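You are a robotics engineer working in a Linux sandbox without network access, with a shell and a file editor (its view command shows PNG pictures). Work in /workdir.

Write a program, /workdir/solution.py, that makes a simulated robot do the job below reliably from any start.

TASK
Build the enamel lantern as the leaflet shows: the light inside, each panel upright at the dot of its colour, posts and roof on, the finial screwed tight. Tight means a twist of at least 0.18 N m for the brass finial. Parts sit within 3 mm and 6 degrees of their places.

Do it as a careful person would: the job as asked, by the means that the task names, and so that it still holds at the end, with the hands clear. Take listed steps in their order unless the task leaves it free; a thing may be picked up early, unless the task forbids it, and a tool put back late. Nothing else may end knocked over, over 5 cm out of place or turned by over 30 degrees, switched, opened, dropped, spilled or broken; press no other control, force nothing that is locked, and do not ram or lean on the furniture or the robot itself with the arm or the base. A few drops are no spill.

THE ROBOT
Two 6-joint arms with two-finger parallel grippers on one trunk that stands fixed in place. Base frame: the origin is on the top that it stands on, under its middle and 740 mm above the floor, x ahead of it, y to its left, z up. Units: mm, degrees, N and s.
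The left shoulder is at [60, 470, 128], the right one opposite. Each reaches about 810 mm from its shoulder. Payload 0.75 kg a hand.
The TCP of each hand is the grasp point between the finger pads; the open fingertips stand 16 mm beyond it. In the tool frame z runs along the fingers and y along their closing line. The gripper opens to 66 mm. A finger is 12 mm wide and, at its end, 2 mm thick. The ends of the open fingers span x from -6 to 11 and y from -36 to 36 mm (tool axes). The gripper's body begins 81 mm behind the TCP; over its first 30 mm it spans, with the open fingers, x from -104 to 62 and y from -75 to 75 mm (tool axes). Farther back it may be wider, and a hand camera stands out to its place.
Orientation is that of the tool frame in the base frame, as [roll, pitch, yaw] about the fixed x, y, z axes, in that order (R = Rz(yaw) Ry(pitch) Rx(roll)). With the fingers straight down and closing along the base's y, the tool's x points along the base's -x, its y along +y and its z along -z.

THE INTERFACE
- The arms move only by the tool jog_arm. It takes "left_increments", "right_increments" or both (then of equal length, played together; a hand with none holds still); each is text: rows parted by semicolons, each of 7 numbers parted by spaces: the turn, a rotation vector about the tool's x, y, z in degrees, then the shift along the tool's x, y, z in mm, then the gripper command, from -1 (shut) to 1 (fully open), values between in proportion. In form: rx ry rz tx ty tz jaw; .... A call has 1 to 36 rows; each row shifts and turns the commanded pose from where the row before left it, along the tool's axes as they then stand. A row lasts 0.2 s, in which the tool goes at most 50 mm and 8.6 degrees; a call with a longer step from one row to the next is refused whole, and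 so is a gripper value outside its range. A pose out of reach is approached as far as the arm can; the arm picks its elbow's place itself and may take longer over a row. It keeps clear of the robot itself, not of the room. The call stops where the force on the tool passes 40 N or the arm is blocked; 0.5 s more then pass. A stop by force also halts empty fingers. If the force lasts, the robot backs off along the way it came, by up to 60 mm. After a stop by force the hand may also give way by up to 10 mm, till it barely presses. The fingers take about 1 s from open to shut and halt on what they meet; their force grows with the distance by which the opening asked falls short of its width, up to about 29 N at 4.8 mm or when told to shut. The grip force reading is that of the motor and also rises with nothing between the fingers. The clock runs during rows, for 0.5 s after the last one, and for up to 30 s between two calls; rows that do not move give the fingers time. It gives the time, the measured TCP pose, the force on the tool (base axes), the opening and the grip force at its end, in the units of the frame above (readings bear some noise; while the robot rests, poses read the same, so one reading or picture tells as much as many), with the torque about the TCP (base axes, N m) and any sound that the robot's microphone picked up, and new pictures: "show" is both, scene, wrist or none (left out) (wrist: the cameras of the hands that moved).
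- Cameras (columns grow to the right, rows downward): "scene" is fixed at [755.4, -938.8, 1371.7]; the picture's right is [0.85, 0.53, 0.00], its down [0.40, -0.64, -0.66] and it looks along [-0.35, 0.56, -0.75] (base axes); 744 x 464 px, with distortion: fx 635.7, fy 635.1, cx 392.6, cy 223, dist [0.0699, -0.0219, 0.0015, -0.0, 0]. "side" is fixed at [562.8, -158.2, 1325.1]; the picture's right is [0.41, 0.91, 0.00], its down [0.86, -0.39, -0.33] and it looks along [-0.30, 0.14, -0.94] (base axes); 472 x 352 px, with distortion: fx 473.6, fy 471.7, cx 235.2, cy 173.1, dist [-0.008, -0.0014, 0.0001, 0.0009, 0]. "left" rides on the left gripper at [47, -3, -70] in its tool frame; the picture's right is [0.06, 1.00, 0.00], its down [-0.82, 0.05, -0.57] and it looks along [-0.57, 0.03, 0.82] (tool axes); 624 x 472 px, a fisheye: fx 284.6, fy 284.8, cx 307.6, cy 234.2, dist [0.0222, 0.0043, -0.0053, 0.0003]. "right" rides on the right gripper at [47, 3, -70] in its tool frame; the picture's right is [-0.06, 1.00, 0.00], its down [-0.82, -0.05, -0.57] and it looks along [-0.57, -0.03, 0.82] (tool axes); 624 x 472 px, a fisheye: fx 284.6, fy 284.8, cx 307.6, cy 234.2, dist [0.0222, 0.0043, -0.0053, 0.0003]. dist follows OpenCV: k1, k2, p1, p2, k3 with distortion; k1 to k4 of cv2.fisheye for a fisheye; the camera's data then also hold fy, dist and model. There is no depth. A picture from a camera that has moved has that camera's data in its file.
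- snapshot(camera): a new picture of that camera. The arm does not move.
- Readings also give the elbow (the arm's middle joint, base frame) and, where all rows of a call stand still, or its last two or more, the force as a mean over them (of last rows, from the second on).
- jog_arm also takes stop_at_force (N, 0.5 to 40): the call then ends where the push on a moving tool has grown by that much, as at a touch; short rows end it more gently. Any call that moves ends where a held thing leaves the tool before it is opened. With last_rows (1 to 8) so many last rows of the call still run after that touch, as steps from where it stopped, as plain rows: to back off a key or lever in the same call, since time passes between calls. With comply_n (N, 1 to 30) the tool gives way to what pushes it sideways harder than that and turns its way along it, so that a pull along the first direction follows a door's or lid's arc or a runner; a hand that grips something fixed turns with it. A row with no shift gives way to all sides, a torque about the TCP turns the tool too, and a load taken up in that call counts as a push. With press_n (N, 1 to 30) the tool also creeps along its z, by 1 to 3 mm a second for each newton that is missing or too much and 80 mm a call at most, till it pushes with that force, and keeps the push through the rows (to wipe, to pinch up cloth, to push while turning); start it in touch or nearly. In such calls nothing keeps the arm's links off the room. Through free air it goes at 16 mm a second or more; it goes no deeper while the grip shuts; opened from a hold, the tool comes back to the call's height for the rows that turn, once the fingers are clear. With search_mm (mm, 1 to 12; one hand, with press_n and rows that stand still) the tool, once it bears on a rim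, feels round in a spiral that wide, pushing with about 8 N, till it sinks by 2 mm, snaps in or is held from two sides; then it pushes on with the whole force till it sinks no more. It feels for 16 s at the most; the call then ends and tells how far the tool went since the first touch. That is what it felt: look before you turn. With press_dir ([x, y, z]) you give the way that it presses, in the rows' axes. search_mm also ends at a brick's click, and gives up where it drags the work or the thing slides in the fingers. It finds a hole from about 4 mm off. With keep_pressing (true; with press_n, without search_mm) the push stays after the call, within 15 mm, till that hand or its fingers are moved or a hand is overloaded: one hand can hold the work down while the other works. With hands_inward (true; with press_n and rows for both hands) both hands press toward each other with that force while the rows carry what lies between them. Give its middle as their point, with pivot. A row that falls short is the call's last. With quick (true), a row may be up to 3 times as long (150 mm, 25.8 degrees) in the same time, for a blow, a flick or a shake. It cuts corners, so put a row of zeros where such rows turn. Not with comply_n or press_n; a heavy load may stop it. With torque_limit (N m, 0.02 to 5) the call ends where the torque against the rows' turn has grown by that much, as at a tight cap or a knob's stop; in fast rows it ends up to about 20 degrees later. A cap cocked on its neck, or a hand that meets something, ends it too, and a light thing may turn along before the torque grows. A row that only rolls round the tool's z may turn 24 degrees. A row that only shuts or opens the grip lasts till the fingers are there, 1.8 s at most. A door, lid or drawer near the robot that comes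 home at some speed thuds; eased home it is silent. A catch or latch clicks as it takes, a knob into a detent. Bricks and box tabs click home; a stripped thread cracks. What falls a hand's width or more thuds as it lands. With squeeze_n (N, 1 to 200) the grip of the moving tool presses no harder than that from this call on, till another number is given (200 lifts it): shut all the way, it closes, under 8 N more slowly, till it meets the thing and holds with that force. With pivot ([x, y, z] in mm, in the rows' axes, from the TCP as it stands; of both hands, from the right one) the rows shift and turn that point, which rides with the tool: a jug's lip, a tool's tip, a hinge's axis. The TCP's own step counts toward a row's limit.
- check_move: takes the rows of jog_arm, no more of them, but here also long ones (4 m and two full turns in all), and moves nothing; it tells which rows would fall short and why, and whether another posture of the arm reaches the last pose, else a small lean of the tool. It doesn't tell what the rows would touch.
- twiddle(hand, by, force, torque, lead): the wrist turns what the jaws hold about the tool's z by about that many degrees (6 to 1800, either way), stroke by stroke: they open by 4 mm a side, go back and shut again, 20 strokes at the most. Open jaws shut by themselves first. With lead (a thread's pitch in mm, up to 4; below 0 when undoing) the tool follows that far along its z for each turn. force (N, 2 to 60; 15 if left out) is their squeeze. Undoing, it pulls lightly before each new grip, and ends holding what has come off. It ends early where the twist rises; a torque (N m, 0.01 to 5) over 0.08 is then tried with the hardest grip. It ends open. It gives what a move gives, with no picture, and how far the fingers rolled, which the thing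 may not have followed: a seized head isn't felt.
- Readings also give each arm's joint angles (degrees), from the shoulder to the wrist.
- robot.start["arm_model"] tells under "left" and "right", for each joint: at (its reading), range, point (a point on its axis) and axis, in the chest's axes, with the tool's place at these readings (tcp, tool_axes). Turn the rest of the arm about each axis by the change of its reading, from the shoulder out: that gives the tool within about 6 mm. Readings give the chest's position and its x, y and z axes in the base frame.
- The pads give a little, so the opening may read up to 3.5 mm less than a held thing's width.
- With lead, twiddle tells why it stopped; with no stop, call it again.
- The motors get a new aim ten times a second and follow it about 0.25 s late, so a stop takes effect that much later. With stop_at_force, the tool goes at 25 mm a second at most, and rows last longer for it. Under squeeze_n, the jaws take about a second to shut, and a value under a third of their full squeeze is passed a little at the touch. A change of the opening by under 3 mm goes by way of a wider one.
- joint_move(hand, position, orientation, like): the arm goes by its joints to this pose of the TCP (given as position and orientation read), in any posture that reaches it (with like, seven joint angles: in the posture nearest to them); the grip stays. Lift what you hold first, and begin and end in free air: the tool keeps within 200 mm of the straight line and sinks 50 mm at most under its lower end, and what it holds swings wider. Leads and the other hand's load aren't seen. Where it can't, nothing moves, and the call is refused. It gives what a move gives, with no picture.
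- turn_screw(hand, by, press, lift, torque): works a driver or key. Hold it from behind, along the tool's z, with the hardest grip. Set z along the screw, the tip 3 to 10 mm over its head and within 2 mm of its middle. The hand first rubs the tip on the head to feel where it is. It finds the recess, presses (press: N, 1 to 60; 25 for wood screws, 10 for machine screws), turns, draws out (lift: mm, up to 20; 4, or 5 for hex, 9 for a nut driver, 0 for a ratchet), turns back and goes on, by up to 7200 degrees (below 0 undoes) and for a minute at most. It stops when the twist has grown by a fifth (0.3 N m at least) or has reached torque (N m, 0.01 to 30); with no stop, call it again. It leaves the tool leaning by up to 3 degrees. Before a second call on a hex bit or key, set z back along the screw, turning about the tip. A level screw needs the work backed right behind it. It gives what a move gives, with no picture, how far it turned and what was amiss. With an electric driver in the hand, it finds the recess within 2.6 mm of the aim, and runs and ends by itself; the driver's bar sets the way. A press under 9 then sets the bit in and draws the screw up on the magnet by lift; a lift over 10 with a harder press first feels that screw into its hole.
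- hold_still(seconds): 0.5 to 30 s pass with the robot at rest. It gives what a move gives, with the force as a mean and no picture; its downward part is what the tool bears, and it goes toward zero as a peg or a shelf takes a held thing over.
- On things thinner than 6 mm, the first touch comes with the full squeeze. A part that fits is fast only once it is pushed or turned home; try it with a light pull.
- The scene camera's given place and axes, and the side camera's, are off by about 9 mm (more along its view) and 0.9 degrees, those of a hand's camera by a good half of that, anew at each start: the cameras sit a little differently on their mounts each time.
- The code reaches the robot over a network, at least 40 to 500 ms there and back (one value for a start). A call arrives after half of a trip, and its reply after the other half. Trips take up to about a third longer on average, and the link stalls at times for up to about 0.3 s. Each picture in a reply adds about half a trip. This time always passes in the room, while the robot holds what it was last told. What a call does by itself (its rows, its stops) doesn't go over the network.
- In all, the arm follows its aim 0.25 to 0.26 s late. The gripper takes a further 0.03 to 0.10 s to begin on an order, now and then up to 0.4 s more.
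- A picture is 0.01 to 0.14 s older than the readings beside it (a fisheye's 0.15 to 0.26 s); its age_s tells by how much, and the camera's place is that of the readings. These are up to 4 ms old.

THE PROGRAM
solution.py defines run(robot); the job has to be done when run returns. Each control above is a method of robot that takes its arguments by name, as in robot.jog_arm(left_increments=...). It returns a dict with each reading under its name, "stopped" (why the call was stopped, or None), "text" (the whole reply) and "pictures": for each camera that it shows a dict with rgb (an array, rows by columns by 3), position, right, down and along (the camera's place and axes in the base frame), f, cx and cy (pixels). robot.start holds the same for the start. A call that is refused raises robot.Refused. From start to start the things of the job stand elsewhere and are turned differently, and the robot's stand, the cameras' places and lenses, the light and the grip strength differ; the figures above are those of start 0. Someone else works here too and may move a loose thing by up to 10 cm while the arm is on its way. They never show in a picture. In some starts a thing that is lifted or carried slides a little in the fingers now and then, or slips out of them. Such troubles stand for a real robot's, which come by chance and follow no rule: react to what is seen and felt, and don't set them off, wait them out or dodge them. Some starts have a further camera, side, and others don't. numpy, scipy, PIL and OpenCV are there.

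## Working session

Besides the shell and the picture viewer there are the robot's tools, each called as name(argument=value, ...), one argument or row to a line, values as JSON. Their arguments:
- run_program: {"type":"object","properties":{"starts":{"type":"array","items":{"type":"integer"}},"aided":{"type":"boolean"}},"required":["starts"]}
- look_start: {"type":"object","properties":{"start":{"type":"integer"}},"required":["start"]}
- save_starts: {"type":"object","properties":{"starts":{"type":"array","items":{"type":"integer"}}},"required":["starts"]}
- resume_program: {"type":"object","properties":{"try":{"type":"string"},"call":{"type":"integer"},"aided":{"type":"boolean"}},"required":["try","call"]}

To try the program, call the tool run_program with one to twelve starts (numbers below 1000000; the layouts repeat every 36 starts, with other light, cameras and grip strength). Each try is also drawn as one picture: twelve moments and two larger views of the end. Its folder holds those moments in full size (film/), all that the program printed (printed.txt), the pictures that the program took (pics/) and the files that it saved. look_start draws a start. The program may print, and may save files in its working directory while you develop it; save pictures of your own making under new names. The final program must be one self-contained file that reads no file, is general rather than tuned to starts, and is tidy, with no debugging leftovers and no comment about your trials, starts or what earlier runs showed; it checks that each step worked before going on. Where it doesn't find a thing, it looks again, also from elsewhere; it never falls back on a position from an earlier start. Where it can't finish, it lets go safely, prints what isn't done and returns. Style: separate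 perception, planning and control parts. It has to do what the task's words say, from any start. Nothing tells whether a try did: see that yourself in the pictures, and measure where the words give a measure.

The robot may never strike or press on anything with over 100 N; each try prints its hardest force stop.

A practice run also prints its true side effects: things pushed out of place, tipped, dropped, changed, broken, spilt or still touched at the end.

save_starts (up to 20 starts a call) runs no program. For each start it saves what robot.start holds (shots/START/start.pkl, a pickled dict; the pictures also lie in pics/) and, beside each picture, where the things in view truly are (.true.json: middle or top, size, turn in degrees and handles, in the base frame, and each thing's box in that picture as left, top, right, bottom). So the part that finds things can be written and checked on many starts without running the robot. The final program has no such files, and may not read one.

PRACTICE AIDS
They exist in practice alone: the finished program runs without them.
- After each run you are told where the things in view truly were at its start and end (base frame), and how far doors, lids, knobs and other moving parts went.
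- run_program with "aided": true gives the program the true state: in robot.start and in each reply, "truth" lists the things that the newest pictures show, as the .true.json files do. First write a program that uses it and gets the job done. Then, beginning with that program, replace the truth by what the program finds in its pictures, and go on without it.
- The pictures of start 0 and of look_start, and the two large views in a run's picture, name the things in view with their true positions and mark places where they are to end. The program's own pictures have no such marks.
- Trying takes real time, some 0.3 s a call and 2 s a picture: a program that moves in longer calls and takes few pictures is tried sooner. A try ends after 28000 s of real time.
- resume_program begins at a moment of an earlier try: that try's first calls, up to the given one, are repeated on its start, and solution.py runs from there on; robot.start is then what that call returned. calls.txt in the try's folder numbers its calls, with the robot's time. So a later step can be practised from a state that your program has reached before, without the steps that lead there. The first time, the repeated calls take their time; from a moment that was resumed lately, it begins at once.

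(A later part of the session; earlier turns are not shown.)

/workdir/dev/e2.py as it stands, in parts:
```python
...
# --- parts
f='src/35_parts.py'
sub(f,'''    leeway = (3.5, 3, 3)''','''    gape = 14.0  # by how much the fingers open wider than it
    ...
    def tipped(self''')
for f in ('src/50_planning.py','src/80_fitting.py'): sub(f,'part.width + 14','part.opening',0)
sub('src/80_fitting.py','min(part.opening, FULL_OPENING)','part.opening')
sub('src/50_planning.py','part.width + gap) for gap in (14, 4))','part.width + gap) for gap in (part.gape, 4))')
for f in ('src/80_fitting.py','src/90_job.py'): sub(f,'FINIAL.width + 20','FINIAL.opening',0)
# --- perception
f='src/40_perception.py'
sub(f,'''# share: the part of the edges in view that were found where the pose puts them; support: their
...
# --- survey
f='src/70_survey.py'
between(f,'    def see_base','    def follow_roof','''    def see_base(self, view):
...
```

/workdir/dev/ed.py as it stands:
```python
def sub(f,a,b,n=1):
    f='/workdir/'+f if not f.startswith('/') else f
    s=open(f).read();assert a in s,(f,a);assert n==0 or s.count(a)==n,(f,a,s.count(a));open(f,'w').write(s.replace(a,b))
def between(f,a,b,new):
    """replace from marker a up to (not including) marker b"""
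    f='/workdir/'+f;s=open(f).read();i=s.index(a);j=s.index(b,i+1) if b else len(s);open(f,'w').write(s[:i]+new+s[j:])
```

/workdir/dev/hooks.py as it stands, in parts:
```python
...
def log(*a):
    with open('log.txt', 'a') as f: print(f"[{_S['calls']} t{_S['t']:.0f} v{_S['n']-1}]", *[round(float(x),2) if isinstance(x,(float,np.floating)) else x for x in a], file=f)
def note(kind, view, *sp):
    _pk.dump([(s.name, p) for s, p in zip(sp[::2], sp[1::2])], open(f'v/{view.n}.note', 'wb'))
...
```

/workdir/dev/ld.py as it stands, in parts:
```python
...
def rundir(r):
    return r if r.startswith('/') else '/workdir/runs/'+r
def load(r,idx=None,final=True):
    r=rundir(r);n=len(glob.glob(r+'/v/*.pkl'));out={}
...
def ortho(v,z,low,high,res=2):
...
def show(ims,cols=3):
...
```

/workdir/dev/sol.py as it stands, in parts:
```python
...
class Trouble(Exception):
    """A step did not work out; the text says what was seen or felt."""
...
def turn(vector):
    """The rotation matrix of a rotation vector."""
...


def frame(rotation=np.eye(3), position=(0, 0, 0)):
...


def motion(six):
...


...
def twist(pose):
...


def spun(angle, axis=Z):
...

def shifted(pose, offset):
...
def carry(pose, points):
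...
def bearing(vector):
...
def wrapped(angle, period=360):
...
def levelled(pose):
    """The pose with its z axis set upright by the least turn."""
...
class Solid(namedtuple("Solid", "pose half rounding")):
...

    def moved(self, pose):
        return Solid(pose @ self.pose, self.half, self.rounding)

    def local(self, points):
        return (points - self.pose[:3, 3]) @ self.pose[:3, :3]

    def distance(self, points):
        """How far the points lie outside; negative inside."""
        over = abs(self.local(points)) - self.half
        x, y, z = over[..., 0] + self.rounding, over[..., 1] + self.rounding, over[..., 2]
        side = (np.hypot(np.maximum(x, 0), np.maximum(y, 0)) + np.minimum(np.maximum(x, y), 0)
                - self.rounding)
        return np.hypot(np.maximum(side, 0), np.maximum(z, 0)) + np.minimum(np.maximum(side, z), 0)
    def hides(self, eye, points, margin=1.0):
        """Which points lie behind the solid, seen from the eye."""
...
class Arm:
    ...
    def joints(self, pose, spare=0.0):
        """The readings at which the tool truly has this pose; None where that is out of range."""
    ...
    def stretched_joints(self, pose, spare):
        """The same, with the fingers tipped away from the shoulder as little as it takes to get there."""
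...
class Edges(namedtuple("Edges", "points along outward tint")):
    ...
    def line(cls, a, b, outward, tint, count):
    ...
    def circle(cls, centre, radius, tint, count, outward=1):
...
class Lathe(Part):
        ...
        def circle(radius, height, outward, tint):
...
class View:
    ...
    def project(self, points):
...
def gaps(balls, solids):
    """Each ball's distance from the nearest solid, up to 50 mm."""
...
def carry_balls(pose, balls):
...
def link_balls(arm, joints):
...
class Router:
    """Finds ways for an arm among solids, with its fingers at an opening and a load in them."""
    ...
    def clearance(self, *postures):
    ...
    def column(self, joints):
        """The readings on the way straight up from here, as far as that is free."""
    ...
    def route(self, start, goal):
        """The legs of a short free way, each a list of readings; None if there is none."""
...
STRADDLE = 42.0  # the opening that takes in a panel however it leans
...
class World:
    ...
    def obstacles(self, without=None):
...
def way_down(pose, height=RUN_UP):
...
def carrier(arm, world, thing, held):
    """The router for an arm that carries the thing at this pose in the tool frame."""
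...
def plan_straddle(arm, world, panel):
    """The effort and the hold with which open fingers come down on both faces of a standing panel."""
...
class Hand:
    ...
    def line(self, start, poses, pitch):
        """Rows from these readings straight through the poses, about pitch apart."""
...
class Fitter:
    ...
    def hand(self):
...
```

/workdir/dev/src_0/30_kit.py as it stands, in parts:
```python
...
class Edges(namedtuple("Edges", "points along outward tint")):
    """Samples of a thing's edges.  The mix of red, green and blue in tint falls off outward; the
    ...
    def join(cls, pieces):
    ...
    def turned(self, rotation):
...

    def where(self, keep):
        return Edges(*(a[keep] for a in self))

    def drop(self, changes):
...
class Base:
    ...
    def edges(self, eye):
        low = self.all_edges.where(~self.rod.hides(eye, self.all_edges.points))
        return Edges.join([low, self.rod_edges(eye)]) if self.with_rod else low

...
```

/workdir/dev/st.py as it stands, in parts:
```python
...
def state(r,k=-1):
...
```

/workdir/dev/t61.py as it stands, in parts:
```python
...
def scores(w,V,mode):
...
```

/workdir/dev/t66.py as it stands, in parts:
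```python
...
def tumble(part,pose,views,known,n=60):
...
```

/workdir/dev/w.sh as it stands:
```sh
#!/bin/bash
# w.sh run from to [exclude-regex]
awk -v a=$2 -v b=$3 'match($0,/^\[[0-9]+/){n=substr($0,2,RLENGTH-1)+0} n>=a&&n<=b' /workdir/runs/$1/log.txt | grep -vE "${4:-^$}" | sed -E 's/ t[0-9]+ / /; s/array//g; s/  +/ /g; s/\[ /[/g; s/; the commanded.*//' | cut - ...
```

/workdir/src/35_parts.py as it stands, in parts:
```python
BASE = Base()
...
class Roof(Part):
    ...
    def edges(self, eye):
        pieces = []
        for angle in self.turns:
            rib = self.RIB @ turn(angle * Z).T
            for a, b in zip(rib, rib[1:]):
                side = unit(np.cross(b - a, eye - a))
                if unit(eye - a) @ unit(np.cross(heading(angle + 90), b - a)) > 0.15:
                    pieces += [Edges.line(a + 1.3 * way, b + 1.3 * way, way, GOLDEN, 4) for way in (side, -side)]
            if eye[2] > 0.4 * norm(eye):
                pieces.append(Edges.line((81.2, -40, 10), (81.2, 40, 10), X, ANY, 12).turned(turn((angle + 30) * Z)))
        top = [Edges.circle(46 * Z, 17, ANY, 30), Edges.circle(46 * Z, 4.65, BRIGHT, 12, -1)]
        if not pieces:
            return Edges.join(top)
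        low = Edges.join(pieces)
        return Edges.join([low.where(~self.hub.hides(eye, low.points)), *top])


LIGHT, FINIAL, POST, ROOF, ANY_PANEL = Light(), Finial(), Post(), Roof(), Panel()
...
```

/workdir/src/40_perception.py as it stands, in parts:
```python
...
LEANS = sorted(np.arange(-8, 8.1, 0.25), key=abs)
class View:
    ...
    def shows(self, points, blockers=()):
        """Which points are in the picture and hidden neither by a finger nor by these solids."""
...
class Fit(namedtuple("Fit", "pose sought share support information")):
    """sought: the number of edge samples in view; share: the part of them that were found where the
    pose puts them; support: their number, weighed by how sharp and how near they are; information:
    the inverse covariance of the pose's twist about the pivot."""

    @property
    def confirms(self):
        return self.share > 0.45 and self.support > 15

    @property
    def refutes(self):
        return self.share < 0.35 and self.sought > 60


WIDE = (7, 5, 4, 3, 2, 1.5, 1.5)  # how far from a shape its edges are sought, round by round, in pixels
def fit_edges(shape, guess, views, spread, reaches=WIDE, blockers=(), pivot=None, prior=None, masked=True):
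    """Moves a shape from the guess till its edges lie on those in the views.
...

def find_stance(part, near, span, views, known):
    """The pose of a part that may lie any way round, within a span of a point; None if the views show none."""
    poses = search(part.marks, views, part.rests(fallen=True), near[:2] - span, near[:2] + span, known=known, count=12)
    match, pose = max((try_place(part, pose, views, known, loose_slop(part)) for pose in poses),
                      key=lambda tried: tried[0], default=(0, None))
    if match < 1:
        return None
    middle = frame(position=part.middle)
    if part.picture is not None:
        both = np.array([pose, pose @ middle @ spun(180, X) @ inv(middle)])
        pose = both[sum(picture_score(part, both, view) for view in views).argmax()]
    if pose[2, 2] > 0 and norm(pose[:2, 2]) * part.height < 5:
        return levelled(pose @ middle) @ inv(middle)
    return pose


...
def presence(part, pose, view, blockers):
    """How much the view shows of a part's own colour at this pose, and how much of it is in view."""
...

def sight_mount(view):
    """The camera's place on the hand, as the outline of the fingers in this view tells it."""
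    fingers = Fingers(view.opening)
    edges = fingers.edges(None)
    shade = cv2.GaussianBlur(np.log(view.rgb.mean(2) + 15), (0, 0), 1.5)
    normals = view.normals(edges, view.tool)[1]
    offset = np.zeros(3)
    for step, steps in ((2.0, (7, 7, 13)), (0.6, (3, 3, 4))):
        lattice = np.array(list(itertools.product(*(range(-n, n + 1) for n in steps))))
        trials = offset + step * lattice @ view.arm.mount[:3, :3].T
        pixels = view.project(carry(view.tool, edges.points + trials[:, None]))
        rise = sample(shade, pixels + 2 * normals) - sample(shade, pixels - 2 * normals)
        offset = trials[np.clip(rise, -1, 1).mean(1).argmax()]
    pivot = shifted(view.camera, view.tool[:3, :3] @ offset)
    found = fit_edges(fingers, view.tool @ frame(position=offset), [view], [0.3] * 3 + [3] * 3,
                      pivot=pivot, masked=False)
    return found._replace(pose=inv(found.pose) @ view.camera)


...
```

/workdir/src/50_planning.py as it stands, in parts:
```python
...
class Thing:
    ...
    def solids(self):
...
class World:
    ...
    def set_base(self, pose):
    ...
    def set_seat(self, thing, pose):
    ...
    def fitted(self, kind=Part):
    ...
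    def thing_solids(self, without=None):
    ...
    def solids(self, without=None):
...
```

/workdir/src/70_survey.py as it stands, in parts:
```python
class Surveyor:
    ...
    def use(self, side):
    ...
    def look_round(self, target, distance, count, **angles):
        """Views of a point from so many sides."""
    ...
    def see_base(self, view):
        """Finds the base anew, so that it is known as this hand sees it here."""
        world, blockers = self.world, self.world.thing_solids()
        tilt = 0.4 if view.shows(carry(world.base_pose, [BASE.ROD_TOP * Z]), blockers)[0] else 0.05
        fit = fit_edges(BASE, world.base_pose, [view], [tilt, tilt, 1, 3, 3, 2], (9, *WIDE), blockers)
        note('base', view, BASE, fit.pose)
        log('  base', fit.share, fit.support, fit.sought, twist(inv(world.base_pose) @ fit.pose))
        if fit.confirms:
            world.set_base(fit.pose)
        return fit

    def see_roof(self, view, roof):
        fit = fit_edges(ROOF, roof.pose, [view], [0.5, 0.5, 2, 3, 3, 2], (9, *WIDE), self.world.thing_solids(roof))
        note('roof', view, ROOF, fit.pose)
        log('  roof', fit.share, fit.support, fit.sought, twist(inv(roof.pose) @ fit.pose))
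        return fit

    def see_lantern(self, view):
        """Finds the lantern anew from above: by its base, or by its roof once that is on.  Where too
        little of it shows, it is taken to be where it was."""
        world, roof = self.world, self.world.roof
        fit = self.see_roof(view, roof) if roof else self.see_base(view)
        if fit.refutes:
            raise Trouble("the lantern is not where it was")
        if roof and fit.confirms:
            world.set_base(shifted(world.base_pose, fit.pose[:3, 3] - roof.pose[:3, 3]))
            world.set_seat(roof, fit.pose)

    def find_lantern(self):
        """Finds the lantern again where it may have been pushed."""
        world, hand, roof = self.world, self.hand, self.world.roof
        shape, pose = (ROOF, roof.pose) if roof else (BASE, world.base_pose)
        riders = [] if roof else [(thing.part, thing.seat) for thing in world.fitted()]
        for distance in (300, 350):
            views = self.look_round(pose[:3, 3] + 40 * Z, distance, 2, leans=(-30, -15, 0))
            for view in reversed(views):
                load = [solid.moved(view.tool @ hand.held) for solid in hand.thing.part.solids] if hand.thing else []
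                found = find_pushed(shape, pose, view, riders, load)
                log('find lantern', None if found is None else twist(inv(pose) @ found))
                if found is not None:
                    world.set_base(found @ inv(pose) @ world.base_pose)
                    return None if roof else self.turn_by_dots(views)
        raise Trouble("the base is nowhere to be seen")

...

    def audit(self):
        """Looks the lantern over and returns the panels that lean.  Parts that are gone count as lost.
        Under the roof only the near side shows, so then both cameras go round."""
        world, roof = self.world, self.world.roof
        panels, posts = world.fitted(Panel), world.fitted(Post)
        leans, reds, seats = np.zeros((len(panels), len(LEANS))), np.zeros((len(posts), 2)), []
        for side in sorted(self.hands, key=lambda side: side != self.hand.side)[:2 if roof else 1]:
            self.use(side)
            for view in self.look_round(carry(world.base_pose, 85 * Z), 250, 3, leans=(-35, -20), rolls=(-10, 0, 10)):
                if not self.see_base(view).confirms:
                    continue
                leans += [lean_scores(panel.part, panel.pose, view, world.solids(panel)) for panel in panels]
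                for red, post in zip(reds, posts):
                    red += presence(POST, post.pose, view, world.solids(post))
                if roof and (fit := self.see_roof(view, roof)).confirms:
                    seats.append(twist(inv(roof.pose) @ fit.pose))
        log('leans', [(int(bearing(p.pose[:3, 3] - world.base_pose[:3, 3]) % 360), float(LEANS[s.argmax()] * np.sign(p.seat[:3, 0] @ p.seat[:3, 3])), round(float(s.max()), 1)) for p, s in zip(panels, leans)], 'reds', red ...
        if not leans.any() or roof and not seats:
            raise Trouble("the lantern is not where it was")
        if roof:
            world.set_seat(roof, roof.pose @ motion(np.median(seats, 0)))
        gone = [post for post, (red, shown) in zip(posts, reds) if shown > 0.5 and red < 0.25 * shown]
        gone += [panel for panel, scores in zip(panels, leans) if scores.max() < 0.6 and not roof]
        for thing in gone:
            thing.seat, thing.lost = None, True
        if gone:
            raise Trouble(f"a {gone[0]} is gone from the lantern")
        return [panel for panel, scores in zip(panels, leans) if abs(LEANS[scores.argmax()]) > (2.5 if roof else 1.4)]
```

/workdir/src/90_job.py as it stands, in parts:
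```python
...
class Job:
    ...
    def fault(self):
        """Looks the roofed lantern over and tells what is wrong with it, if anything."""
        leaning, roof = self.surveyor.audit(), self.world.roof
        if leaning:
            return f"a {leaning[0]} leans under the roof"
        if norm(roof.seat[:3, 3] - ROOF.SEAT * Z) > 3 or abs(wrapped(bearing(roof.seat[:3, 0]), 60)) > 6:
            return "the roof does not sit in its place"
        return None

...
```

```bash
cd /workdir; cp -r src dev/src_1; cat > dev/e3.py <<'EOF'
from ed import *
sub('src/30_kit.py','''    def where(self, keep):
        return Edges(*(a[keep] for a in self))
''','''    def moved(self, pose):
        return self.turned(pose[:3, :3])._replace(points=carry(pose, self.points))

    def where(self, keep):
        return Edges(*(a[keep] for a in self))

    def seen_past(self, solids, eye):
        edges = self
        for solid in solids:
            edges = edges.where(~solid.hides(eye, edges.points))
        return edges
''')
sub('src/30_kit.py','''        low = self.all_edges.where(~self.rod.hides(eye, self.all_edges.points))
''','''        low = self.all_edges.seen_past([self.rod], eye)
''')
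sub('src/35_parts.py','''        if not pieces:
            return Edges.join(top)
        low = Edges.join(pieces)
        return Edges.join([low.where(~self.hub.hides(eye, low.points)), *top])
''','''        return Edges.join([Edges.join(pieces).seen_past([self.hub], eye), *top] if pieces else top)


class Roofed:
    """The base and the roof as one shape, given the parts that are fitted, each with its seat."""

    def __init__(self, riders):
        self.seat = next(seat for part, seat in riders if part is ROOF)
        self.solids = [solid.moved(seat) for part, seat in riders for solid in part.solids]
        self.finial = [solid.moved(seat) for part, seat in riders if part is FINIAL for solid in part.solids]

    def edges(self, eye):
        roof = ROOF.edges(carry(inv(self.seat), eye)).moved(self.seat)
        return Edges.join([BASE.edges(eye).seen_past(self.solids, eye), roof.seen_past(self.finial, eye)])
''')
sub('src/40_perception.py','''def find_stance(part,''','''def tumble(part, pose, views, known):
    """The best fit of a round part about the middle of this pose, with its axis tried in many directions."""
    middle = frame(position=part.middle)

    def fits(guesses, reaches):
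        return sorted((fit_edges(part, guess, views, part.slop, reaches, known, guess @ middle) for guess in guesses),
                      key=lambda fit: -fit.support)

    tilts = np.degrees(np.arccos(np.linspace(1, -0.43, 60)))
    rough = fits([frame(turn(137.5 * k * Z) @ turn(tilt * Y), carry(pose, part.middle)) @ inv(middle)
                  for k, tilt in enumerate(tilts)], (8, 6, 4, 3))
    return fits([fit.pose for fit in rough[:6]], (6, 4, 3, 2, 1.5, 1.5))[0]


def find_stance(part,''')
sub('src/40_perception.py','''    if match < 1:
        return None
    middle = frame(position=part.middle)
''','''    if match >= 1 and part.topples:
        fit = tumble(part, pose, views, known)
        log('  tumble', fit.share, fit.support)
        match, pose = 2 * fit.share, fit.pose
    if match < 1:
        return None
    middle = frame(position=part.middle)
''')
sub('src/50_planning.py','''    @property
    def roof(self):''','''    def riders(self):
        return [(thing.part, thing.seat) for thing in self.fitted()]

    @property
    def roof(self):''')
sub('src/70_survey.py','''[] if roof else [(thing.part, thing.seat) for thing in world.fitted()]''','''[] if roof else world.riders()''')
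sub('src/70_survey.py','''        world, blockers = self.world, self.world.thing_solids()
        tilt = 0.4 if view.shows(carry(world.base_pose, [BASE.ROD_TOP * Z]), blockers)[0] else 0.05
        fit = fit_edges(BASE, world.base_pose, [view], [tilt, tilt, 1, 3, 3, 2], (9, *WIDE), blockers)
''','''        world, load = self.world, self.hand.thing
        if load is not None and load.part is LIGHT:  # it hides the rod, which is what shows the tilt
            tilt, prior = 0.05, world.base_pose
        else:
            tilt, prior = 0.4, levelled(world.base_pose)
        fit = fit_edges(BASE, world.base_pose, [view], [tilt, tilt, 1, 3, 3, 2], (9, *WIDE), world.thing_solids(),
                        prior=prior)
''')
between('src/70_survey.py','''    def see_roof(self''','''    def see_lantern(''','''    def see_roof(self, view, roof):
        fit = fit_edges(ROOF, roof.pose, [view], [0.5, 0.5, 2, 3, 3, 2], (9, *WIDE), self.world.thing_solids(roof))
        note('roof', view, ROOF, fit.pose)
        log('  roof', fit.share, fit.support, fit.sought, twist(inv(roof.pose) @ fit.pose))
        return fit

''')
between('src/70_survey.py','''    def audit(self''',None,'''    def look_sides(self):
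        return self.look_round(carry(self.world.base_pose, 85 * Z), 250, 3, leans=(-35, -20), rolls=(-10, 0, 10))

    def lean_scores(self, view):
        world = self.world
        return np.array([lean_scores(panel.part, panel.pose, view, world.solids(panel))
                         for panel in world.fitted(Panel)]).reshape(-1, len(LEANS))

    def audit(self):
        """Looks the open lantern over and returns the panels that lean.  Parts that are gone count as lost."""
        world, leans, reds = self.world, 0, 0
        panels, posts = world.fitted(Panel), world.fitted(Post)
        for view in self.look_sides():
            if self.see_base(view).confirms:
                leans += self.lean_scores(view)
                reds += np.array([presence(POST, post.pose, view, world.solids(post)) for post in posts])
        if not np.any(leans):
            raise Trouble("the lantern is not where it was")
        log('leans', [(int(bearing(p.pose[:3, 3] - world.base_pose[:3, 3]) % 360), float(LEANS[s.argmax()] * np.sign(p.seat[:3, 0] @ p.seat[:3, 3])), round(float(s.max()), 1)) for p, s in zip(panels, leans)], 'reds', reds.T)
        gone = [post for post, (red, shown) in zip(posts, reds) if shown > 0.5 and red < 0.25 * shown]
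        gone += [panel for panel, scores in zip(panels, leans) if scores.max() < 0.6]
        for thing in gone:
            thing.seat, thing.lost = None, True
        if gone:
            raise Trouble(f"a {gone[0]} is gone from the lantern")
        return [panel for panel, scores in zip(panels, leans) if abs(LEANS[scores.argmax()]) > 1.4]

    def audit_roofed(self):
        """Finds how the roof sits, and returns the panels that plainly lean under it.  Only the near
        side shows there, so both cameras go round."""
        world, roof, leans, shifts = self.world, self.world.roof, 0, []
        roof.seat = spun(bearing(roof.seat[:3, 0])) @ frame(position=ROOF.SEAT * Z)
        for side in sorted(self.hands, key=lambda side: side != self.hand.side):
            self.use(side)
            for view in self.look_sides():
                fit = fit_edges(Roofed(world.riders()), levelled(world.base_pose), [view], [0.4, 0.4, 1, 3, 3, 2],
                                (9, *WIDE))
                if fit.confirms:
                    world.set_base(fit.pose)
                    leans += self.lean_scores(view)
                    shifts += roof_shift(view, world.base_pose, roof.seat, world.thing_solids())
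        if not shifts:
            raise Trouble("the lantern is not where it was")
        world.set_seat(roof, roof.pose @ motion(np.median(shifts, 0)))
        margins = leans[:, np.abs(LEANS) > 3].max(1) - leans[:, np.abs(LEANS) < 2].max(1)
        log('roofed', margins, len(shifts), twist(roof.seat) - [0, 0, 0, 0, 0, ROOF.SEAT], wrapped(bearing(roof.seat[:3, 0]), 60))
        return [panel for panel, margin in zip(world.fitted(Panel), margins) if margin > 0.4]
''')
sub('src/40_perception.py','''def sight_mount(view):''','''def roof_shift(view, base_pose, seat, blockers):
    """The twist by which the roof is off its seat, in a list that is empty unless the view shows roof and base."""
    base = fit_edges(BASE, base_pose, [view], [0.2, 0.2, 2, 1, 1, 2], WIDE[2:], blockers)
    roof = fit_edges(ROOF, base_pose @ seat, [view], [0.5, 0.5, 3, 1, 1, 2], WIDE[1:])
    return [twist(inv(base.pose @ seat) @ roof.pose)] if base.confirms and roof.confirms else []


def sight_mount(view):''')
sub('src/90_job.py','self.surveyor.audit(), self.world.roof','self.surveyor.audit_roofed(), self.world.roof')
EOF
cd dev && python3 e3.py && cd .. && python3 build.py; dev/w.sh 031_start82 100 160 'base|held|seen|LEANS' 200
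```

```text
2462 lines
[100 v71] RELEASED 0.62 0.74 [0.06 0.27 0.3 -0.37 -0.56 -1.43]
[100 v71] MARK
[102 v72] pick blue panel 0.66 0.72 [0.29 -1.7 -3.1 3.7 1.13 0.35]
[103 v72] at grasp [-0.03 0.29 -0.25 1.11 1.58 0.28]
[105 v73] insert blue panel right [68.65 13.12 91.33 8.63 69.72 141.02] 8.27
[109 v76] tried [0.75 -0.44 2.89] [2.0, 1.9, 1.8]
[110 v77] home [0.42 -0.37 -0.42] [3.7, 7.7, -0.5]
[112 v78] RELEASED 0.55 0.74 [0.18 0.07 0.39 0.29 -0.11 -2.07]
[112 v78] MARK
[114 v79] pick yellow panel 0.75 1.03 [0.1 -0.2 -1.69 0.04 0.28 -0.36]
[115 v79] at grasp [-0.11 -0.06 0.08 -0.82 -0.69 -1.77]
[117 v80] insert yellow panel right [80.43 13.22 90.65 -0.27 71.25 -144.42] 7.69
[123 v85] tried [-0.09 0.39 5.62] [0.5, 0.9, 2.0]
[124 v86] home [0.05 0.31 1.8 ] [-0.4, 2.7, 1.7]
[126 v87] RELEASED 0.52 0.95 [0.18 0.36 0.57 -0.11 0.31 -1.61]
[126 v87] MARK
[129 v90] leans [(46, -0.25, 2.5), (226, 0.25, 3.4), (106, 7.0, 2.9), (346, -6.75, 3.0), (286, 0.25, 3.3), (166, -0.25, 2.5)] reds [] roof []
[129 v90] MISHAP there is no free way for the right arm
[129 v90] MARK
[131 v92] find lantern [0.11 -0.24 -0.26 -0.1 -1.92 -2.25]
[134 v95] leans [(46, -0.25, 2.2), (226, 0.0, 2.7), (106, 7.25, 2.7), (346, -6.75, 2.6), (286, 0.25, 3.3), (166, -0.5, 1.9)] reds [] roof []
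[134 v95] MISHAP there is no free way for the right arm
[134 v95] MARK
[136 v97] find lantern [0.13 -0.13 -0.27 0.31 -1.67 -2.15]
[139 v100] leans [(46, -0.25, 2.2), (226, 0.25, 2.7), (106, 7.5, 2.6), (346, -6.75, 2.7), (286, 0.25, 3.4), (166, -0.25, 1.9)] reds [] roof []
[139 v100] MISHAP there is no free way for the right arm
[139 v100] MARK
[141 v102] find lantern [0.16 -0.29 -0.26 -0.34 -1.64 -2.44]
[144 v105] leans [(46, -0.25, 2.2), (226, 0.25, 2.6), (106, 7.5, 2.7), (346, -6.75, 2.6), (286, 0.0, 3.4), (166, -0.25, 2.0)] reds [] roof []
[144 v105] MISHAP there is no free way for the right arm
[144 v105] MARK
[146 v107] find lantern [-0.03 -0.22 -0.18 -0.13 -1.8 -3.01]
[149 v110] leans [(46, -0.0, 2.1), (226, 0.5, 2.8), (106, 7.0, 2.7), (346, -6.5, 2.6), (286, 0.25, 3.6), (166, -0.25, 2.0)] reds [] roof []
[149 v110] MISHAP there is no free way for the right arm
[150 v110] END real 591 cpu 52
```

```bash
cd /workdir/dev; cat > t67.py <<'EOF'
from st import *
w,A=state('031_start82',129)
print('base',twist(w.base_pose))
for p in w.fitted(Panel):
    b=int(bearing(p.pose[:3,3]-w.base_pose[:3,3])%360)
    for s,a in A.items():
        c,h=plan_straddle(a,w,p)
        if h is None: print(b,s,'none');continue
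        r=Router(a,w.obstacles(),STRADDLE);pose=way_down(p.pose@h)[0]
        g=a.joints(pose,-4);ab=a.joints(shifted(pose,10*Z),-3)
        print(b,s,round(c,2),g,'clear',round(r.clearance(g),1),None if ab is None else round(r.clearance(ab),1),'col',[round(r.clearance(j)) for j in r.column(g if ab is None else ab)], r.route(a.rest,g if ab is None else ab) is not None)
EOF
python3 t67.py
```

```text
base [  0.1    0.21  16.37 180.    13.05   0.86]
46 right 1.64 [ 60.4   31.21  61.65  33.79  81.51 100.39] clear 15.0 17.6 col [18, 22, 26, 30, 35, 43, 50, 50, 50, 50, 50, 50, 50, 50, 50, 50, 50, 50, 50, 50, 50] True
46 left 1.73 [  76.23    0.17  108.34  -20.82   49.67 -137.19] clear 15.1 17.7 col [18, 22, 26, 30, 35, 43, 50, 50, 50, 50, 50, 50, 50, 50, 50, 50, 50, 50, 50, 50, 50, 50, 50, 50, 50] True
226 right 1.63 [64.76  9.25 95.43 35.17 69.13 98.06] clear 15.1 17.7 col [18, 22, 27, 30, 36, 43, 50, 50, 50, 50, 50, 50, 50, 50, 50, 50, 50, 50, 50, 50, 50, 50, 50, 50, 50] True
226 left 1.77 [  89.41   13.41   90.66  -24.81   58.74 -124.73] clear 8.5 8.5 col [8, 8, 8, 8, 8, 8, 8, 8, 8, 8, 8, 8, 8, 8, 8, 8, 8, 8, 12, 15, 19, 18, 16, 14, 13] True
106 right 2.63 [ 87.83  31.12  60.76 -24.65  81.33  74.81] clear 7.3 7.3 col [7, 7, 7, 7, 7, 7, 7, 7, 7, 7, 6] False
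106 left 1.56 [60.08 14.19 89.67 29.57 86.46 71.34] clear 15.1 17.7 col [18, 22, 27, 30, 36, 43, 50, 50, 50, 50, 50, 50, 50, 50, 50, 50, 50, 50, 50, 50, 50, 50, 50, 50, 50] True
346 right 1.79 [ 64.7   31.56  55.58  12.31  95.8  -11.26] clear 20.6 22.6 col [23, 26, 29, 32, 38, 46, 50, 50, 50, 50, 50, 50, 50, 50, 50, 50, 50, 50, 50] True
346 left 1.7 [ 60.51  12.3   92.39  24.61  56.96 126.2 ] clear 15.0 17.5 col [18, 22, 26, 30, 35, 43, 50, 50, 50, 50, 50, 50, 50, 50, 50, 50, 50, 50, 50, 50, 50, 50, 50, 50, 50] True
286 right 1.64 [  84.01    8.93   95.76  -26.18   68.31 -102.02] clear 15.1 17.6 col [18, 22, 26, 30, 35, 43, 46, 46, 46, 46, 46, 46, 46, 46, 46, 46, 46, 46, 46, 46, 48, 50, 50, 50, 50] True
286 left 1.59 [62.88 39.31 48.75 30.1  98.84 81.56] clear 15.0 17.6 col [18, 22, 26, 30, 35, 43, 50, 50, 50, 50, 50, 50, 50, 50, 50, 50, 50] True
166 right 1.78 [84.34 31.12 56.19 -3.49 95.4   7.56] clear 20.8 22.9 col [23, 26, 26, 26, 26, 26, 26, 24, 22, 19, 17] True
166 left 1.74 [ 74.48   0.1  108.42  19.61  48.36 140.3 ] clear 15.2 17.8 col [18, 22, 27, 31, 36, 43, 50, 50, 50, 50, 50, 50, 50, 50, 50, 50, 50, 50, 50, 50, 50, 50, 50, 50, 50] True
```

```bash
cd /workdir; dev/w.sh 031_start77 222 275 'LEANS|  base' 170; echo; dev/w.sh 031_start91 196 222 'LEANS|  base' 170
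```

```text
[222 v134] held 14.7 0.68 0.53 [45.37 1.31 99.17] [-0.62 0.09 0.55]
[222 v134] insert post left [64.83 29.45 68.45 23.19 68.76 -65.5 ] 24.9
[223 v135] held 14.4 0.68 0.53 [45.59 0.67 99.51] [0.32 -0.01 -0.39]
[223 v135] seen [8.2 -1.86 40.27]
[224 v136] held 14.4 0.64 0.53 [45.6 0.75 99.59] [-0.06 -0.06 -0.08]
[224 v136] seen [9.83 -0.65 28.12]
[225 v137] held 14.3 0.7 0.51 [45.59 0.89 99.69] [-0.08 -0.05 -0.09]
[225 v137] seen [0.37 0.97 29.94]
[226 v138] held 14.3 0.66 0.52 [45.49 1.02 99.92] [-0.05 -0.05 -0.17]
[226 v138] seen [0.51 1.4 26.75]
[227 v139] held 14.3 0.69 0.54 [45.61 1.13 100.1 ] [-0.04 -0.22 -0.21]
[227 v139] seen [1.48 0.63 30.44]
[228 v140] held 14.3 0.72 0.53 [45.61 1.13 100.11] [0.01 -0. -0.01]
[228 v140] seen [-0.11 0.31 28.35]
[229 v140] tried [0.73 -0.88 15.39] [0.0, 0.4, 2.0]
[230 v141] held 14.3 0.6 0.56 [45.68 1.14 100.18] [0. -0.11 -0.09]
[230 v141] seen [0.74 -0.95 11.31]
[230 v141] home [0.74 -0.95 11.31] [0.2, -0.8, 2.7]
[232 v142] RELEASED 0.75 0.58 [-0.1 -0.62 -0.18 0.38 0.14 -0.05]
[232 v142] MARK
[234 v143] pick post 0.85 0.63 [0.28 -0.23 -0.02 0.93 1.12 -0.91]
[235 v143] at grasp [-0.21 0.14 0.24 -0.26 -0.88 0.21]
[237 v144] held 14.3 0.7 0.4 [45.5 0.14 99.02] [0.02 0.08 -0.07]
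[237 v144] staging left [90. 120. 0.] 25.0
[237 v144] MISHAP the post cannot be brought there as it is held
[237 v144] MARK
[238 v144] MISHAP there is no free way for the left arm
[238 v144] MARK
[241 v146] find lantern [-0.13 -0.4 -0.04 0.46 0.07 -0.34]
[241 v146] insert post left [80.26 17.96 86.8 14.09 51.99 -35.29] 24.9
[242 v147] held 14.4 0.73 0.56 [47.63 -0.2 98.55] [-0.22 -0.63 -0.47]
[242 v147] seen [14.84 -4.73 38.46]
[243 v148] held 14.4 0.71 0.63 [48.86 0.25 97.98] [-0.8 -0.38 -0.02]
[243 v148] seen [1.8 2.26 28.79]
[244 v149] held 14.4 0.68 0.61 [49.26 0.13 97.89] [-0.2 -0.32 -0.09]
[244 v149] seen [-0.53 0.53 29.51]
[245 v149] tried [-0.65 1.41 16.32] [0.6, -1.3, 2.2]
[246 v150] held 14.4 0.53 0.57 [48.31 0.34 98.81] [0.16 0.32 -0.4 ]
[246 v150] seen [-0.06 1.78 12.69]
[246 v150] home [-0.06 1.78 12.69] [1.2, -9.6, -0.3]
[248 v151] RELEASED 0.65 0.45 [0.28 -1.69 -0.48 -1.38 -0.57 -0.87]
[248 v151] MARK
[250 v152] pick post 0.79 0.6 [-0.01 0.2 -0.01 -0.09 0.69 -1.37]
[251 v152] at grasp [0. 0.08 0.49 -1.48 -0.03 -0.17]
[253 v153] held 14.8 0.7 0.55 [46.58 0.2 99.28] [-0.03 -0.11 0.21]
[253 v153] insert post left [71.61 9.17 99.49 -5.28 43.49 9.7 ] 25.02
[254 v154] held 14.8 0.74 0.72 [46.68 0.16 99.04] [0.03 0.04 0.18]
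[254 v154] seen [14.78 5.76 44.11]
[255 v155] held 14.8 0.58 0.53 [46.71 0.24 99.14] [-0.03 -0.12 -0.11]
[255 v155] seen [8.55 -2.09 28.55]
[256 v156] held 14.8 0.68 0.6 [46.51 0.37 99.3 ] [-0.09 0.12 -0.05]
[256 v156] seen [-0.17 -0.15 28.38]
[257 v156] tried [0.33 0.43 16.25] [1.4, -1.2, 3.4]
[258 v157] held 14.8 0.65 0.61 [45.27 0.66 100.44] [-0.13 0.43 -0.51]
[258 v157] MISHAP the lantern is not where it was
[258 v157] MARK
[261 v159] find lantern [1.44 0.17 0.93 0.13 -0.17 0.16]
[261 v159] insert post left [71.12 10.73 96.87 -3.98 46.33 8.57] 24.55
[262 v160] held 14.8 0.74 0.65 [44.21 0.09 101.04] [0.3 0.86 -0.11]
[262 v160] seen [12.72 1.41 53.91]
[263 v161] held 14.8 0.66 0.64 [44.09 0.11 100.64] [0.01 0.33 0.42]
[263 v161] seen [8.15 -1.11 27.46]
[264 v162] held 14.8 0.7 0.59 [43.93 0.26 100.76] [-0.08 0.08 -0.05]
[264 v162] seen [0.66 0.21 27.26]
[265 v162] tried [0.43 -0.08 16.97] [0.6, 0.1, 3.1]
[266 v163] held 14.8 0.67 0.59 [43.79 0.3 100.82] [-0.03 0.1 -0. ]
[266 v163] seen [-0.69 -0.61 10.66]
[266 v163] home [-0.69 -0.61 10.66] [-0.3, -0.1, 2.6]
[268 v164] RELEASED 0.63 0.62 [0.17 -0.25 0.06 -0.11 0.29 -0.42]
[268 v164] MARK
[270 v165] pick post 0.82 0.72 [-0.2 -0.22 -0.01 0.31 0.41 -0.9 ]
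[271 v165] at grasp [0.01 0.09 -0.28 -0.46 0.19 -0.35]
[273 v166] held 14.6 0.63 0.52 [45.76 0.45 98.63] [-0.2 -0.06 0.39]
[273 v166] insert post left [75.32 8.89 99.97 22.67 54. -59.02] 25.22
[274 v167] held 14.6 0.67 0.61 [45.57 0.61 98.93] [-0.02 0.13 -0.19]
[274 v167] seen [16.56 1.52 44.88]
[275 v168] held 14.6 0.46 0.44 [45.46 0.51 98.77] [0.11 0.17 0.19]
[275 v168] seen [3.69 -1.62 26.58]

[196 v117] held 14.5 0.77 0.69 [46.49 -0.59 100.34] [-0.03 -0.09 -0.15]
[196 v117] seen [17.03 1.27 45.78]
[197 v118] held 14.5 0.61 0.51 [46.55 -0.51 100.31] [-0.06 -0.04 0.01]
[197 v118] seen [4.15 -4.44 27.17]
[198 v119] held 14.5 0.74 0.59 [46.41 -0.34 100.6 ] [-0.08 -0.02 -0.21]
[198 v119] seen [0.3 0.48 27.41]
[199 v119] tried [0.19 -0.7 19.02] [1.1, -2.0, 3.1]
[200 v120] held 14.5 0.72 0.56 [46.19 -0.25 100.79] [-0.05 0.07 -0.08]
[200 v120] seen [0.33 -0.95 14.14]
[200 v120] home [0.33 -0.95 14.14] [0.0, -0.8, 2.9]
[202 v121] RELEASED 0.8 0.72 [0.03 -0.3 -0.05 -0.27 -0.38 -0.06]
[202 v121] MARK
[204 v122] pick post 0.75 0.58 [-0.34 -0.22 -0.01 0.32 -0.81 -1.32]
[205 v122] at grasp [-0.09 0.15 0.04 -0.55 -0.77 0.21]
[207 v123] held 14.4 0.52 0.41 [4.79 0.51 107.42] [0.43 -0.31 0.18]
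[207 v123] MISHAP the post cannot be brought there as it is held
[207 v123] MARK
[210 v125] find lantern [0.15 -0.24 -0.22 1.7 -0.92 1.86]
[210 v125] insert post left [81.91 25.96 70.15 3.4 83.99 27.8 ] 0.45
[211 v126] held 14.4 0.62 0.35 [4.82 0.32 107.71] [0.16 0.11 -0.29]
[211 v126] seen [15.79 -1.13 56.81]
[212 v127] held 14.4 0.55 0.34 [3.18 0.08 107.95] [-0.86 -0.03 -0.23]
[212 v127] seen [6.05 1.68 27.68]
[213 v128] held 14.4 0.54 0.42 [3.18 -0.27 108.94] [-0.26 0.13 -0.99]
[213 v128] seen [-0.32 0.13 26.64]
[214 v128] tried [0.5 0.88 17.62] [-0.2, -4.7, 2.2]
[215 v129] wider 0.58 0.35 0.57 0.57 [1.91 0.33 0.01 -0.43 2.88 -0.75]
[215 v129] held 14.4 0.57 0.57 [6.07 0.01 109.9 ] [1.96 0.37 -0.92]
[215 v129] seen [0.23 -2.18 10.75]
[215 v129] home [0.23 -2.18 10.75] [-0.4, -1.4, 3.2]
[217 v130] RELEASED 0.82 0.63 [0.08 0.02 -0.15 0.01 -0.56 -0.96]
[217 v130] MARK
[219 v131] pick post 0.82 0.66 [0.07 -0.42 -0.01 0.33 0.55 -0.87]
[220 v131] at grasp [-0.4 0.12 0.21 -0.77 0.13 -0.85]
[222 v132] held 14.2 0.63 0.58 [46.73 -0.32 100.02] [-0.05 -0.39 0.16]
[222 v132] insert post left [70.23 1.43 109.4 -6.88 45.36 21.51] 25.37
```

```bash
cd /workdir/dev; cat > t68.py <<'EOF'
from st import *
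for r,k in (('031_start77',237),('031_start77',238),('031_start91',207)):
    w,A=state(r,k);st=pickle.load(open(f'{rundir(r)}/m/{k}.pkl','rb'))
    (s,(i,held)),=st['loads'].items();a=A[s];t=w.things[i]
    R=carrier(a,w,t,held)
    print(r,k,'base',w.base_pose[:3,3],'tool',a.pose(a.at)[:3,3],a.at,'clear',R.clearance(a.at))
    print('  col',[round(R.clearance(j)) for j in R.column(a.at)])
    B=np.vstack([carry_balls(a.pose(a.at),R.balls),link_balls(a,a.at)])
    for h in (0,12,24,36,60):
      j=a.stretched_joints(shifted(a.pose(a.at),h*Z),-4);B=np.vstack([carry_balls(a.pose(j),R.balls),link_balls(a,j)])
      d=[(round(gaps(B,[o]).min(),1),n,int(gaps(B,[o]).argmin()),o.pose[:3,3].round()) for n,o in enumerate(R.solids)];print('  ',h,len(R.balls),sorted(d,key=lambda x:x[0])[:2])
    print('  rest',R.route(a.at,a.rest) is not None)
EOF
python3 t68.py; cd ..; dev/w.sh 031_start77 257 258; sed -n '238p;239p;208p' runs/031_start77/replies.txt | cut -c1-200
```

```text
031_start77 237 base [168.61 -11.09   0.19] tool [ 33.48 317.85 151.45] [  81.09  -24.82  132.71   14.91   90.12 -147.45] clear 8.068246629695132
  col [8]
   0 168 [(np.float64(8.1), 16, 158, array([ 33., 315.,  17.])), (np.float64(8.9), 8, 168, array([200., 670., 450.]))]
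   12 168 [(np.float64(5.4), 8, 168, array([200., 670., 450.])), (np.float64(20.1), 16, 158, array([ 33., 315.,  17.]))]
   24 168 [(np.float64(2.4), 8, 168, array([200., 670., 450.])), (np.float64(32.1), 16, 158, array([ 33., 315.,  17.]))]
   36 168 [(np.float64(0.0), 8, 168, array([200., 670., 450.])), (np.float64(39.3), 38, 158, array([ 88., 316.,  63.]))]
   60 168 [(np.float64(-3.2), 8, 168, array([200., 670., 450.])), (np.float64(39.3), 38, 158, array([ 88., 316.,  63.]))]
  rest False
031_start77 238 base [168.61 -11.09   0.19] tool [ 34.06 316.23 210.48] [  81.11  -27.14  122.81   15.2   101.83 -144.25] clear -1.834770525626027
  col [-2, -3, -3, -3, -3, -2, -1, 1, 3, 5, 8, 7, 1, -4, -3]
   0 168 [(np.float64(-1.8), 8, 168, array([200., 670., 450.])), (np.float64(38.4), 38, 158, array([ 88., 316.,  63.]))]
   12 168 [(np.float64(-2.8), 8, 168, array([200., 670., 450.])), (np.float64(38.7), 38, 158, array([ 88., 316.,  63.]))]
   24 168 [(np.float64(-3.2), 8, 168, array([200., 670., 450.])), (np.float64(41.7), 38, 158, array([ 88., 316.,  63.]))]
   36 168 [(np.float64(-3.2), 8, 168, array([200., 670., 450.])), (np.float64(47.2), 38, 158, array([ 88., 316.,  63.]))]
   60 168 [(np.float64(-2.0), 8, 168, array([200., 670., 450.])), (np.float64(50.0), 0, 0, array([-32.,   0., -50.]))]
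  rest False
031_start91 207 base [164.42  28.69  -0.31] tool [ 95.67 255.54 149.32] [ 78.77 -25.74 130.23   3.41  75.44   4.42] clear 6.56066401896453
  col [7]
   0 168 [(np.float64(6.6), 8, 168, array([200., 670., 450.])), (np.float64(8.5), 20, 158, array([ 95., 258.,  16.]))]
   12 168 [(np.float64(3.8), 8, 168, array([200., 670., 450.])), (np.float64(20.5), 20, 158, array([ 95., 258.,  16.]))]
   24 168 [(np.float64(1.7), 8, 168, array([200., 670., 450.])), (np.float64(32.5), 20, 158, array([ 95., 258.,  16.]))]
   36 168 [(np.float64(0.0), 8, 168, array([200., 670., 450.])), (np.float64(38.1), 40, 161, array([ 40., 258.,  62.]))]
   60 168 [(np.float64(-1.8), 8, 168, array([200., 670., 450.])), (np.float64(38.3), 40, 158, array([ 40., 258.,  62.]))]
  rest False
[257 v156] tried [0.33 0.43 16.25] [1.4, -1.2, 3.4]
[258 v157] held 14.8 0.65 0.61 [45.27 0.66 100.44] [-0.13 0.43 -0.51]
[258 v157] base 0.34 25.01 86 [0.01 0.01 0.7 0.68 -0.76 -0.26]
[258 v157] MISHAP the lantern is not where it was
[258 v157] MARK
208 jog_arm 2.1 {} t: 809.9 | left_position: [84.1, 189.3, 118.5] | left_orientation: [-179.3, 24.5, 178.9] | left_force: [1.0, -0.9, 2.6] | left_ft_torque: [0.14, 0.05, -0.03] | left_opening: 30.1 | 
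238 jog_arm 4.0 {} t: 939.0 | left_position: [33.5, 308.2, 209.2] | left_orientation: [177.5, 23.0, -46.7] | left_force: [-0.6, -0.1, -3.5] | left_ft_torque: [-0.14, -0.04, -0.1] | left_opening: 14.3 
239 jog_arm 2.6 {} t: 942.5 | left_position: [33.7, 306.1, 266.5] | left_orientation: [178.2, 23.9, -46.4] | left_force: [0.5, 3.1, -4.2] | left_ft_torque: [-0.11, -0.05, -0.02] | left_opening: 14.3 |
```

```bash
cd /workdir; ls shots | tr '\n' ' '; ls shots/0 shots/0/pics runs/031_start77 runs/031_start77/film; cat shots/0/pics/*scene.json
```

```text
0 1 10 11 12 13 14 15 16 17 18 19 2 20 21 22 23 24 25 26 27 28 29 3 30 31 32 33 34 35 36 37 38 39 4 5 6 7 8 9 runs/031_start77:
cal.pkl
calls.txt
film
film.png
log.txt
m
moves.txt
pics
printed.txt
replies.txt
solution.py
v

runs/031_start77/film:
00_0s.png
01_40s.png
02_102s.png
03_154s.png
04_256s.png
05_358s.png
06_565s.png
07_775s.png
08_974s.png
09_1144s.png
10_1413s.png
11_1638s.png

shots/0:
pics
start.pkl

shots/0/pics:
000_left.json
000_left.png
000_left.true.json
000_right.json
000_right.png
000_right.true.json
000_scene.json
000_scene.png
000_scene.true.json
000_side.json
000_side.png
000_side.true.json
{"position": [755.4, -938.8, 1371.7], "right": [0.8505, 0.526, 0.0], "down": [0.3958, -0.64, -0.6586], "along": [-0.3464, 0.5601, -0.7525], "f": 635.7, "cx": 392.6, "cy": 223.0, "fy": 635.1, "dist": [0.0699, -0.0219, 0.0015, -0.0, 0], "model": "radial", "age_s": 0.11}
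```

View /workdir/start0/pics/000_scene.png

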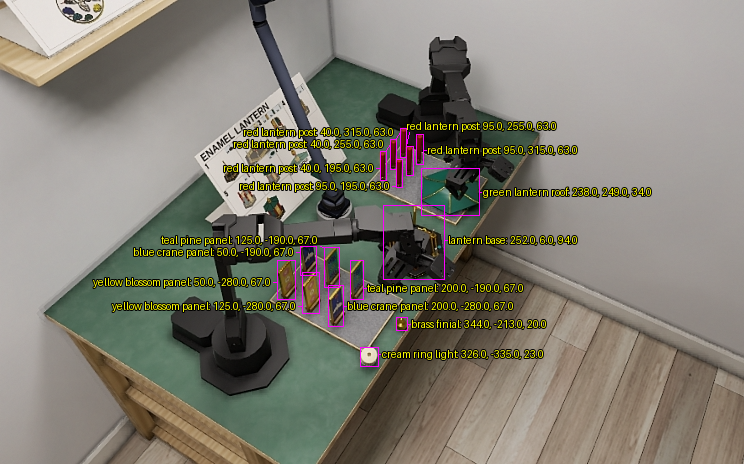

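```bash
cd /workdir/dev; cat > t69.py <<'EOF'
from ld import *
ims=[]
for s in (0,5,19,23,10,30):
    D=pickle.load(open(f'/workdir/shots/{s}/start.pkl','rb'));p=D['pictures']['scene']
    R=np.array([p['right'],p['down'],p['along']]);K=np.array([[p['f'],0,p['cx']],[0,p['fy'],p['cy']],[0,0,1]])
    def pr(P): return cv2.projectPoints((np.array(P,float)-p['position'])@R.T,np.zeros(3),np.zeros(3),K,np.array(p['dist'],float))[0][:,0]
    im=cv2.resize(np.array(p['rgb'],np.uint8),None,fx=1.3,fy=1.3)
    for y,c in ((640,(255,0,0)),(700,(0,0,255)),(760,(255,255,0))):
        for z,xs in ((-740,range(300,1000,40)),(0,range(-440,376,40))):
            for q in pr([(x,y,z) for x in xs]): cv2.circle(im,tuple((1.3*q).astype(int)),1,c,-1)
    ims.append(im[40:480,400:960])
show(ims,3)
EOF
python3 t69.py
```

```text
(no output)
```

View /workdir/pics/m.png

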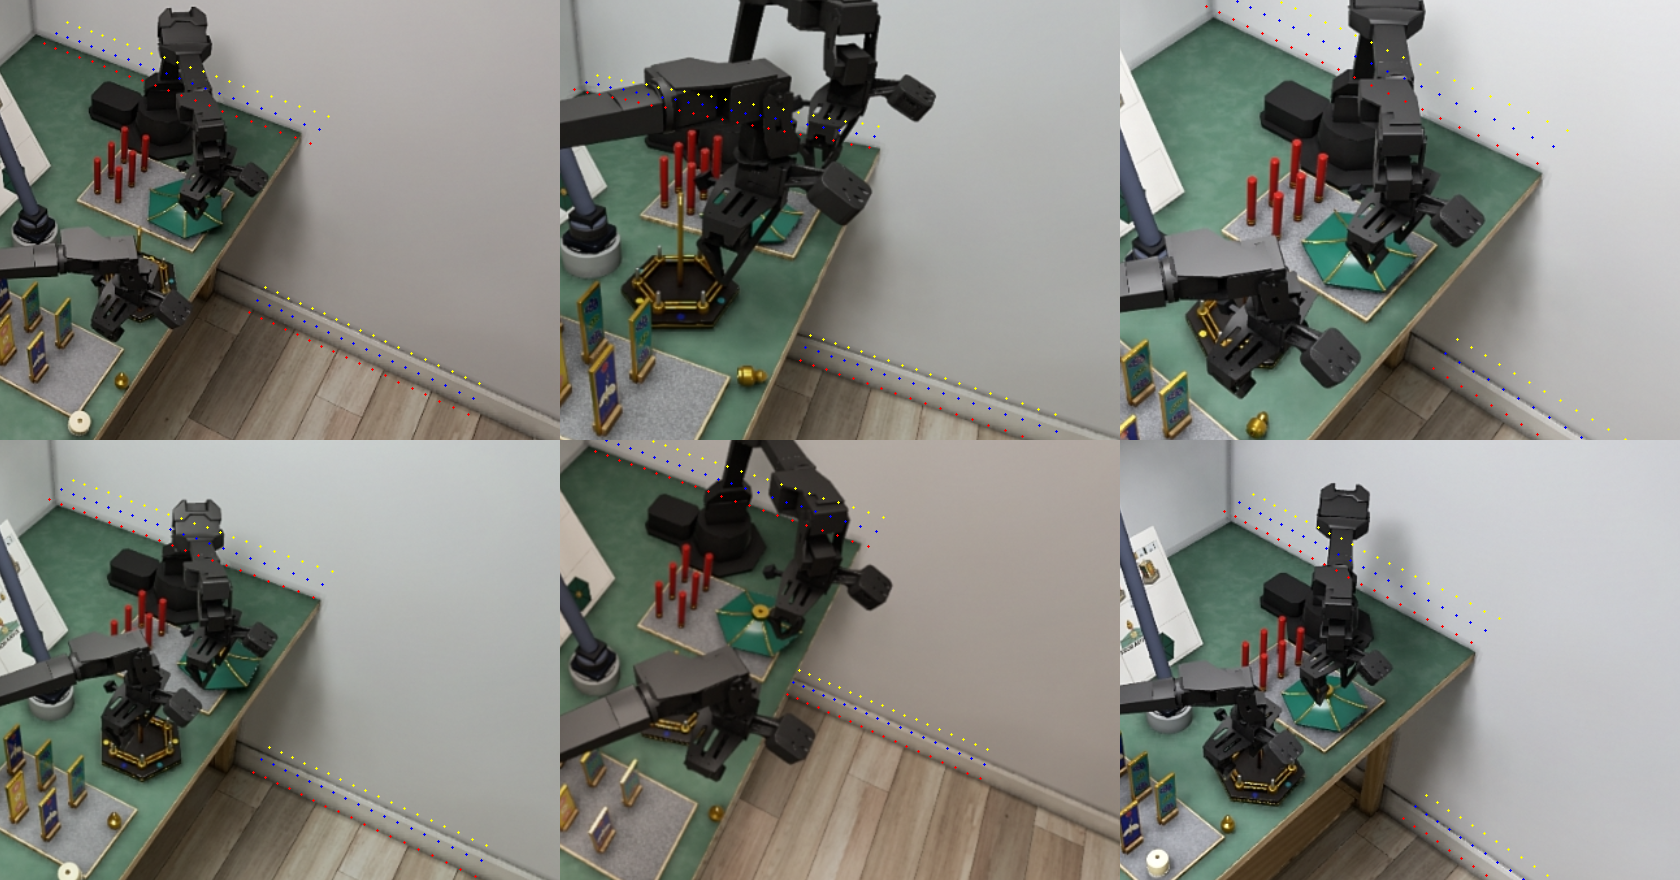

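```bash
cd /workdir/dev; cat > t69.py <<'EOF'
from ld import *
ims=[]
for r in ('031_start77','031_start91','031_start64','031_start82'):
    V,b=load(r,range(2,30))
    for z,x in ((0,300),(-740,700)):
        P=np.array([(x+d,650,z) for d in (-60,0,60)],float)
        c=[v for v in V.values() if v.shows(P).all()]
        if not c: print(r,z,'none');continue
        v=min(c,key=lambda v:norm(v.project(P[1])-v.centre))
        im=ortho(v,z,(x-150,500),(x+150,800),1)
        im=(255*(im/255.)**.7).astype(np.uint8).copy()
        for y in (600,650,700): cv2.line(im,(800-y,0),(800-y,20),(255,0,0),1);cv2.line(im,(800-y,140),(800-y,160),(255,0,0),1)
        cv2.putText(im,f'{r[4:]} z{z} {v.n}',(3,290),0,.5,(255,255,0),1);ims.append(im)
show(ims,4)
EOF
python3 t69.py
```

```text
(no output)
```

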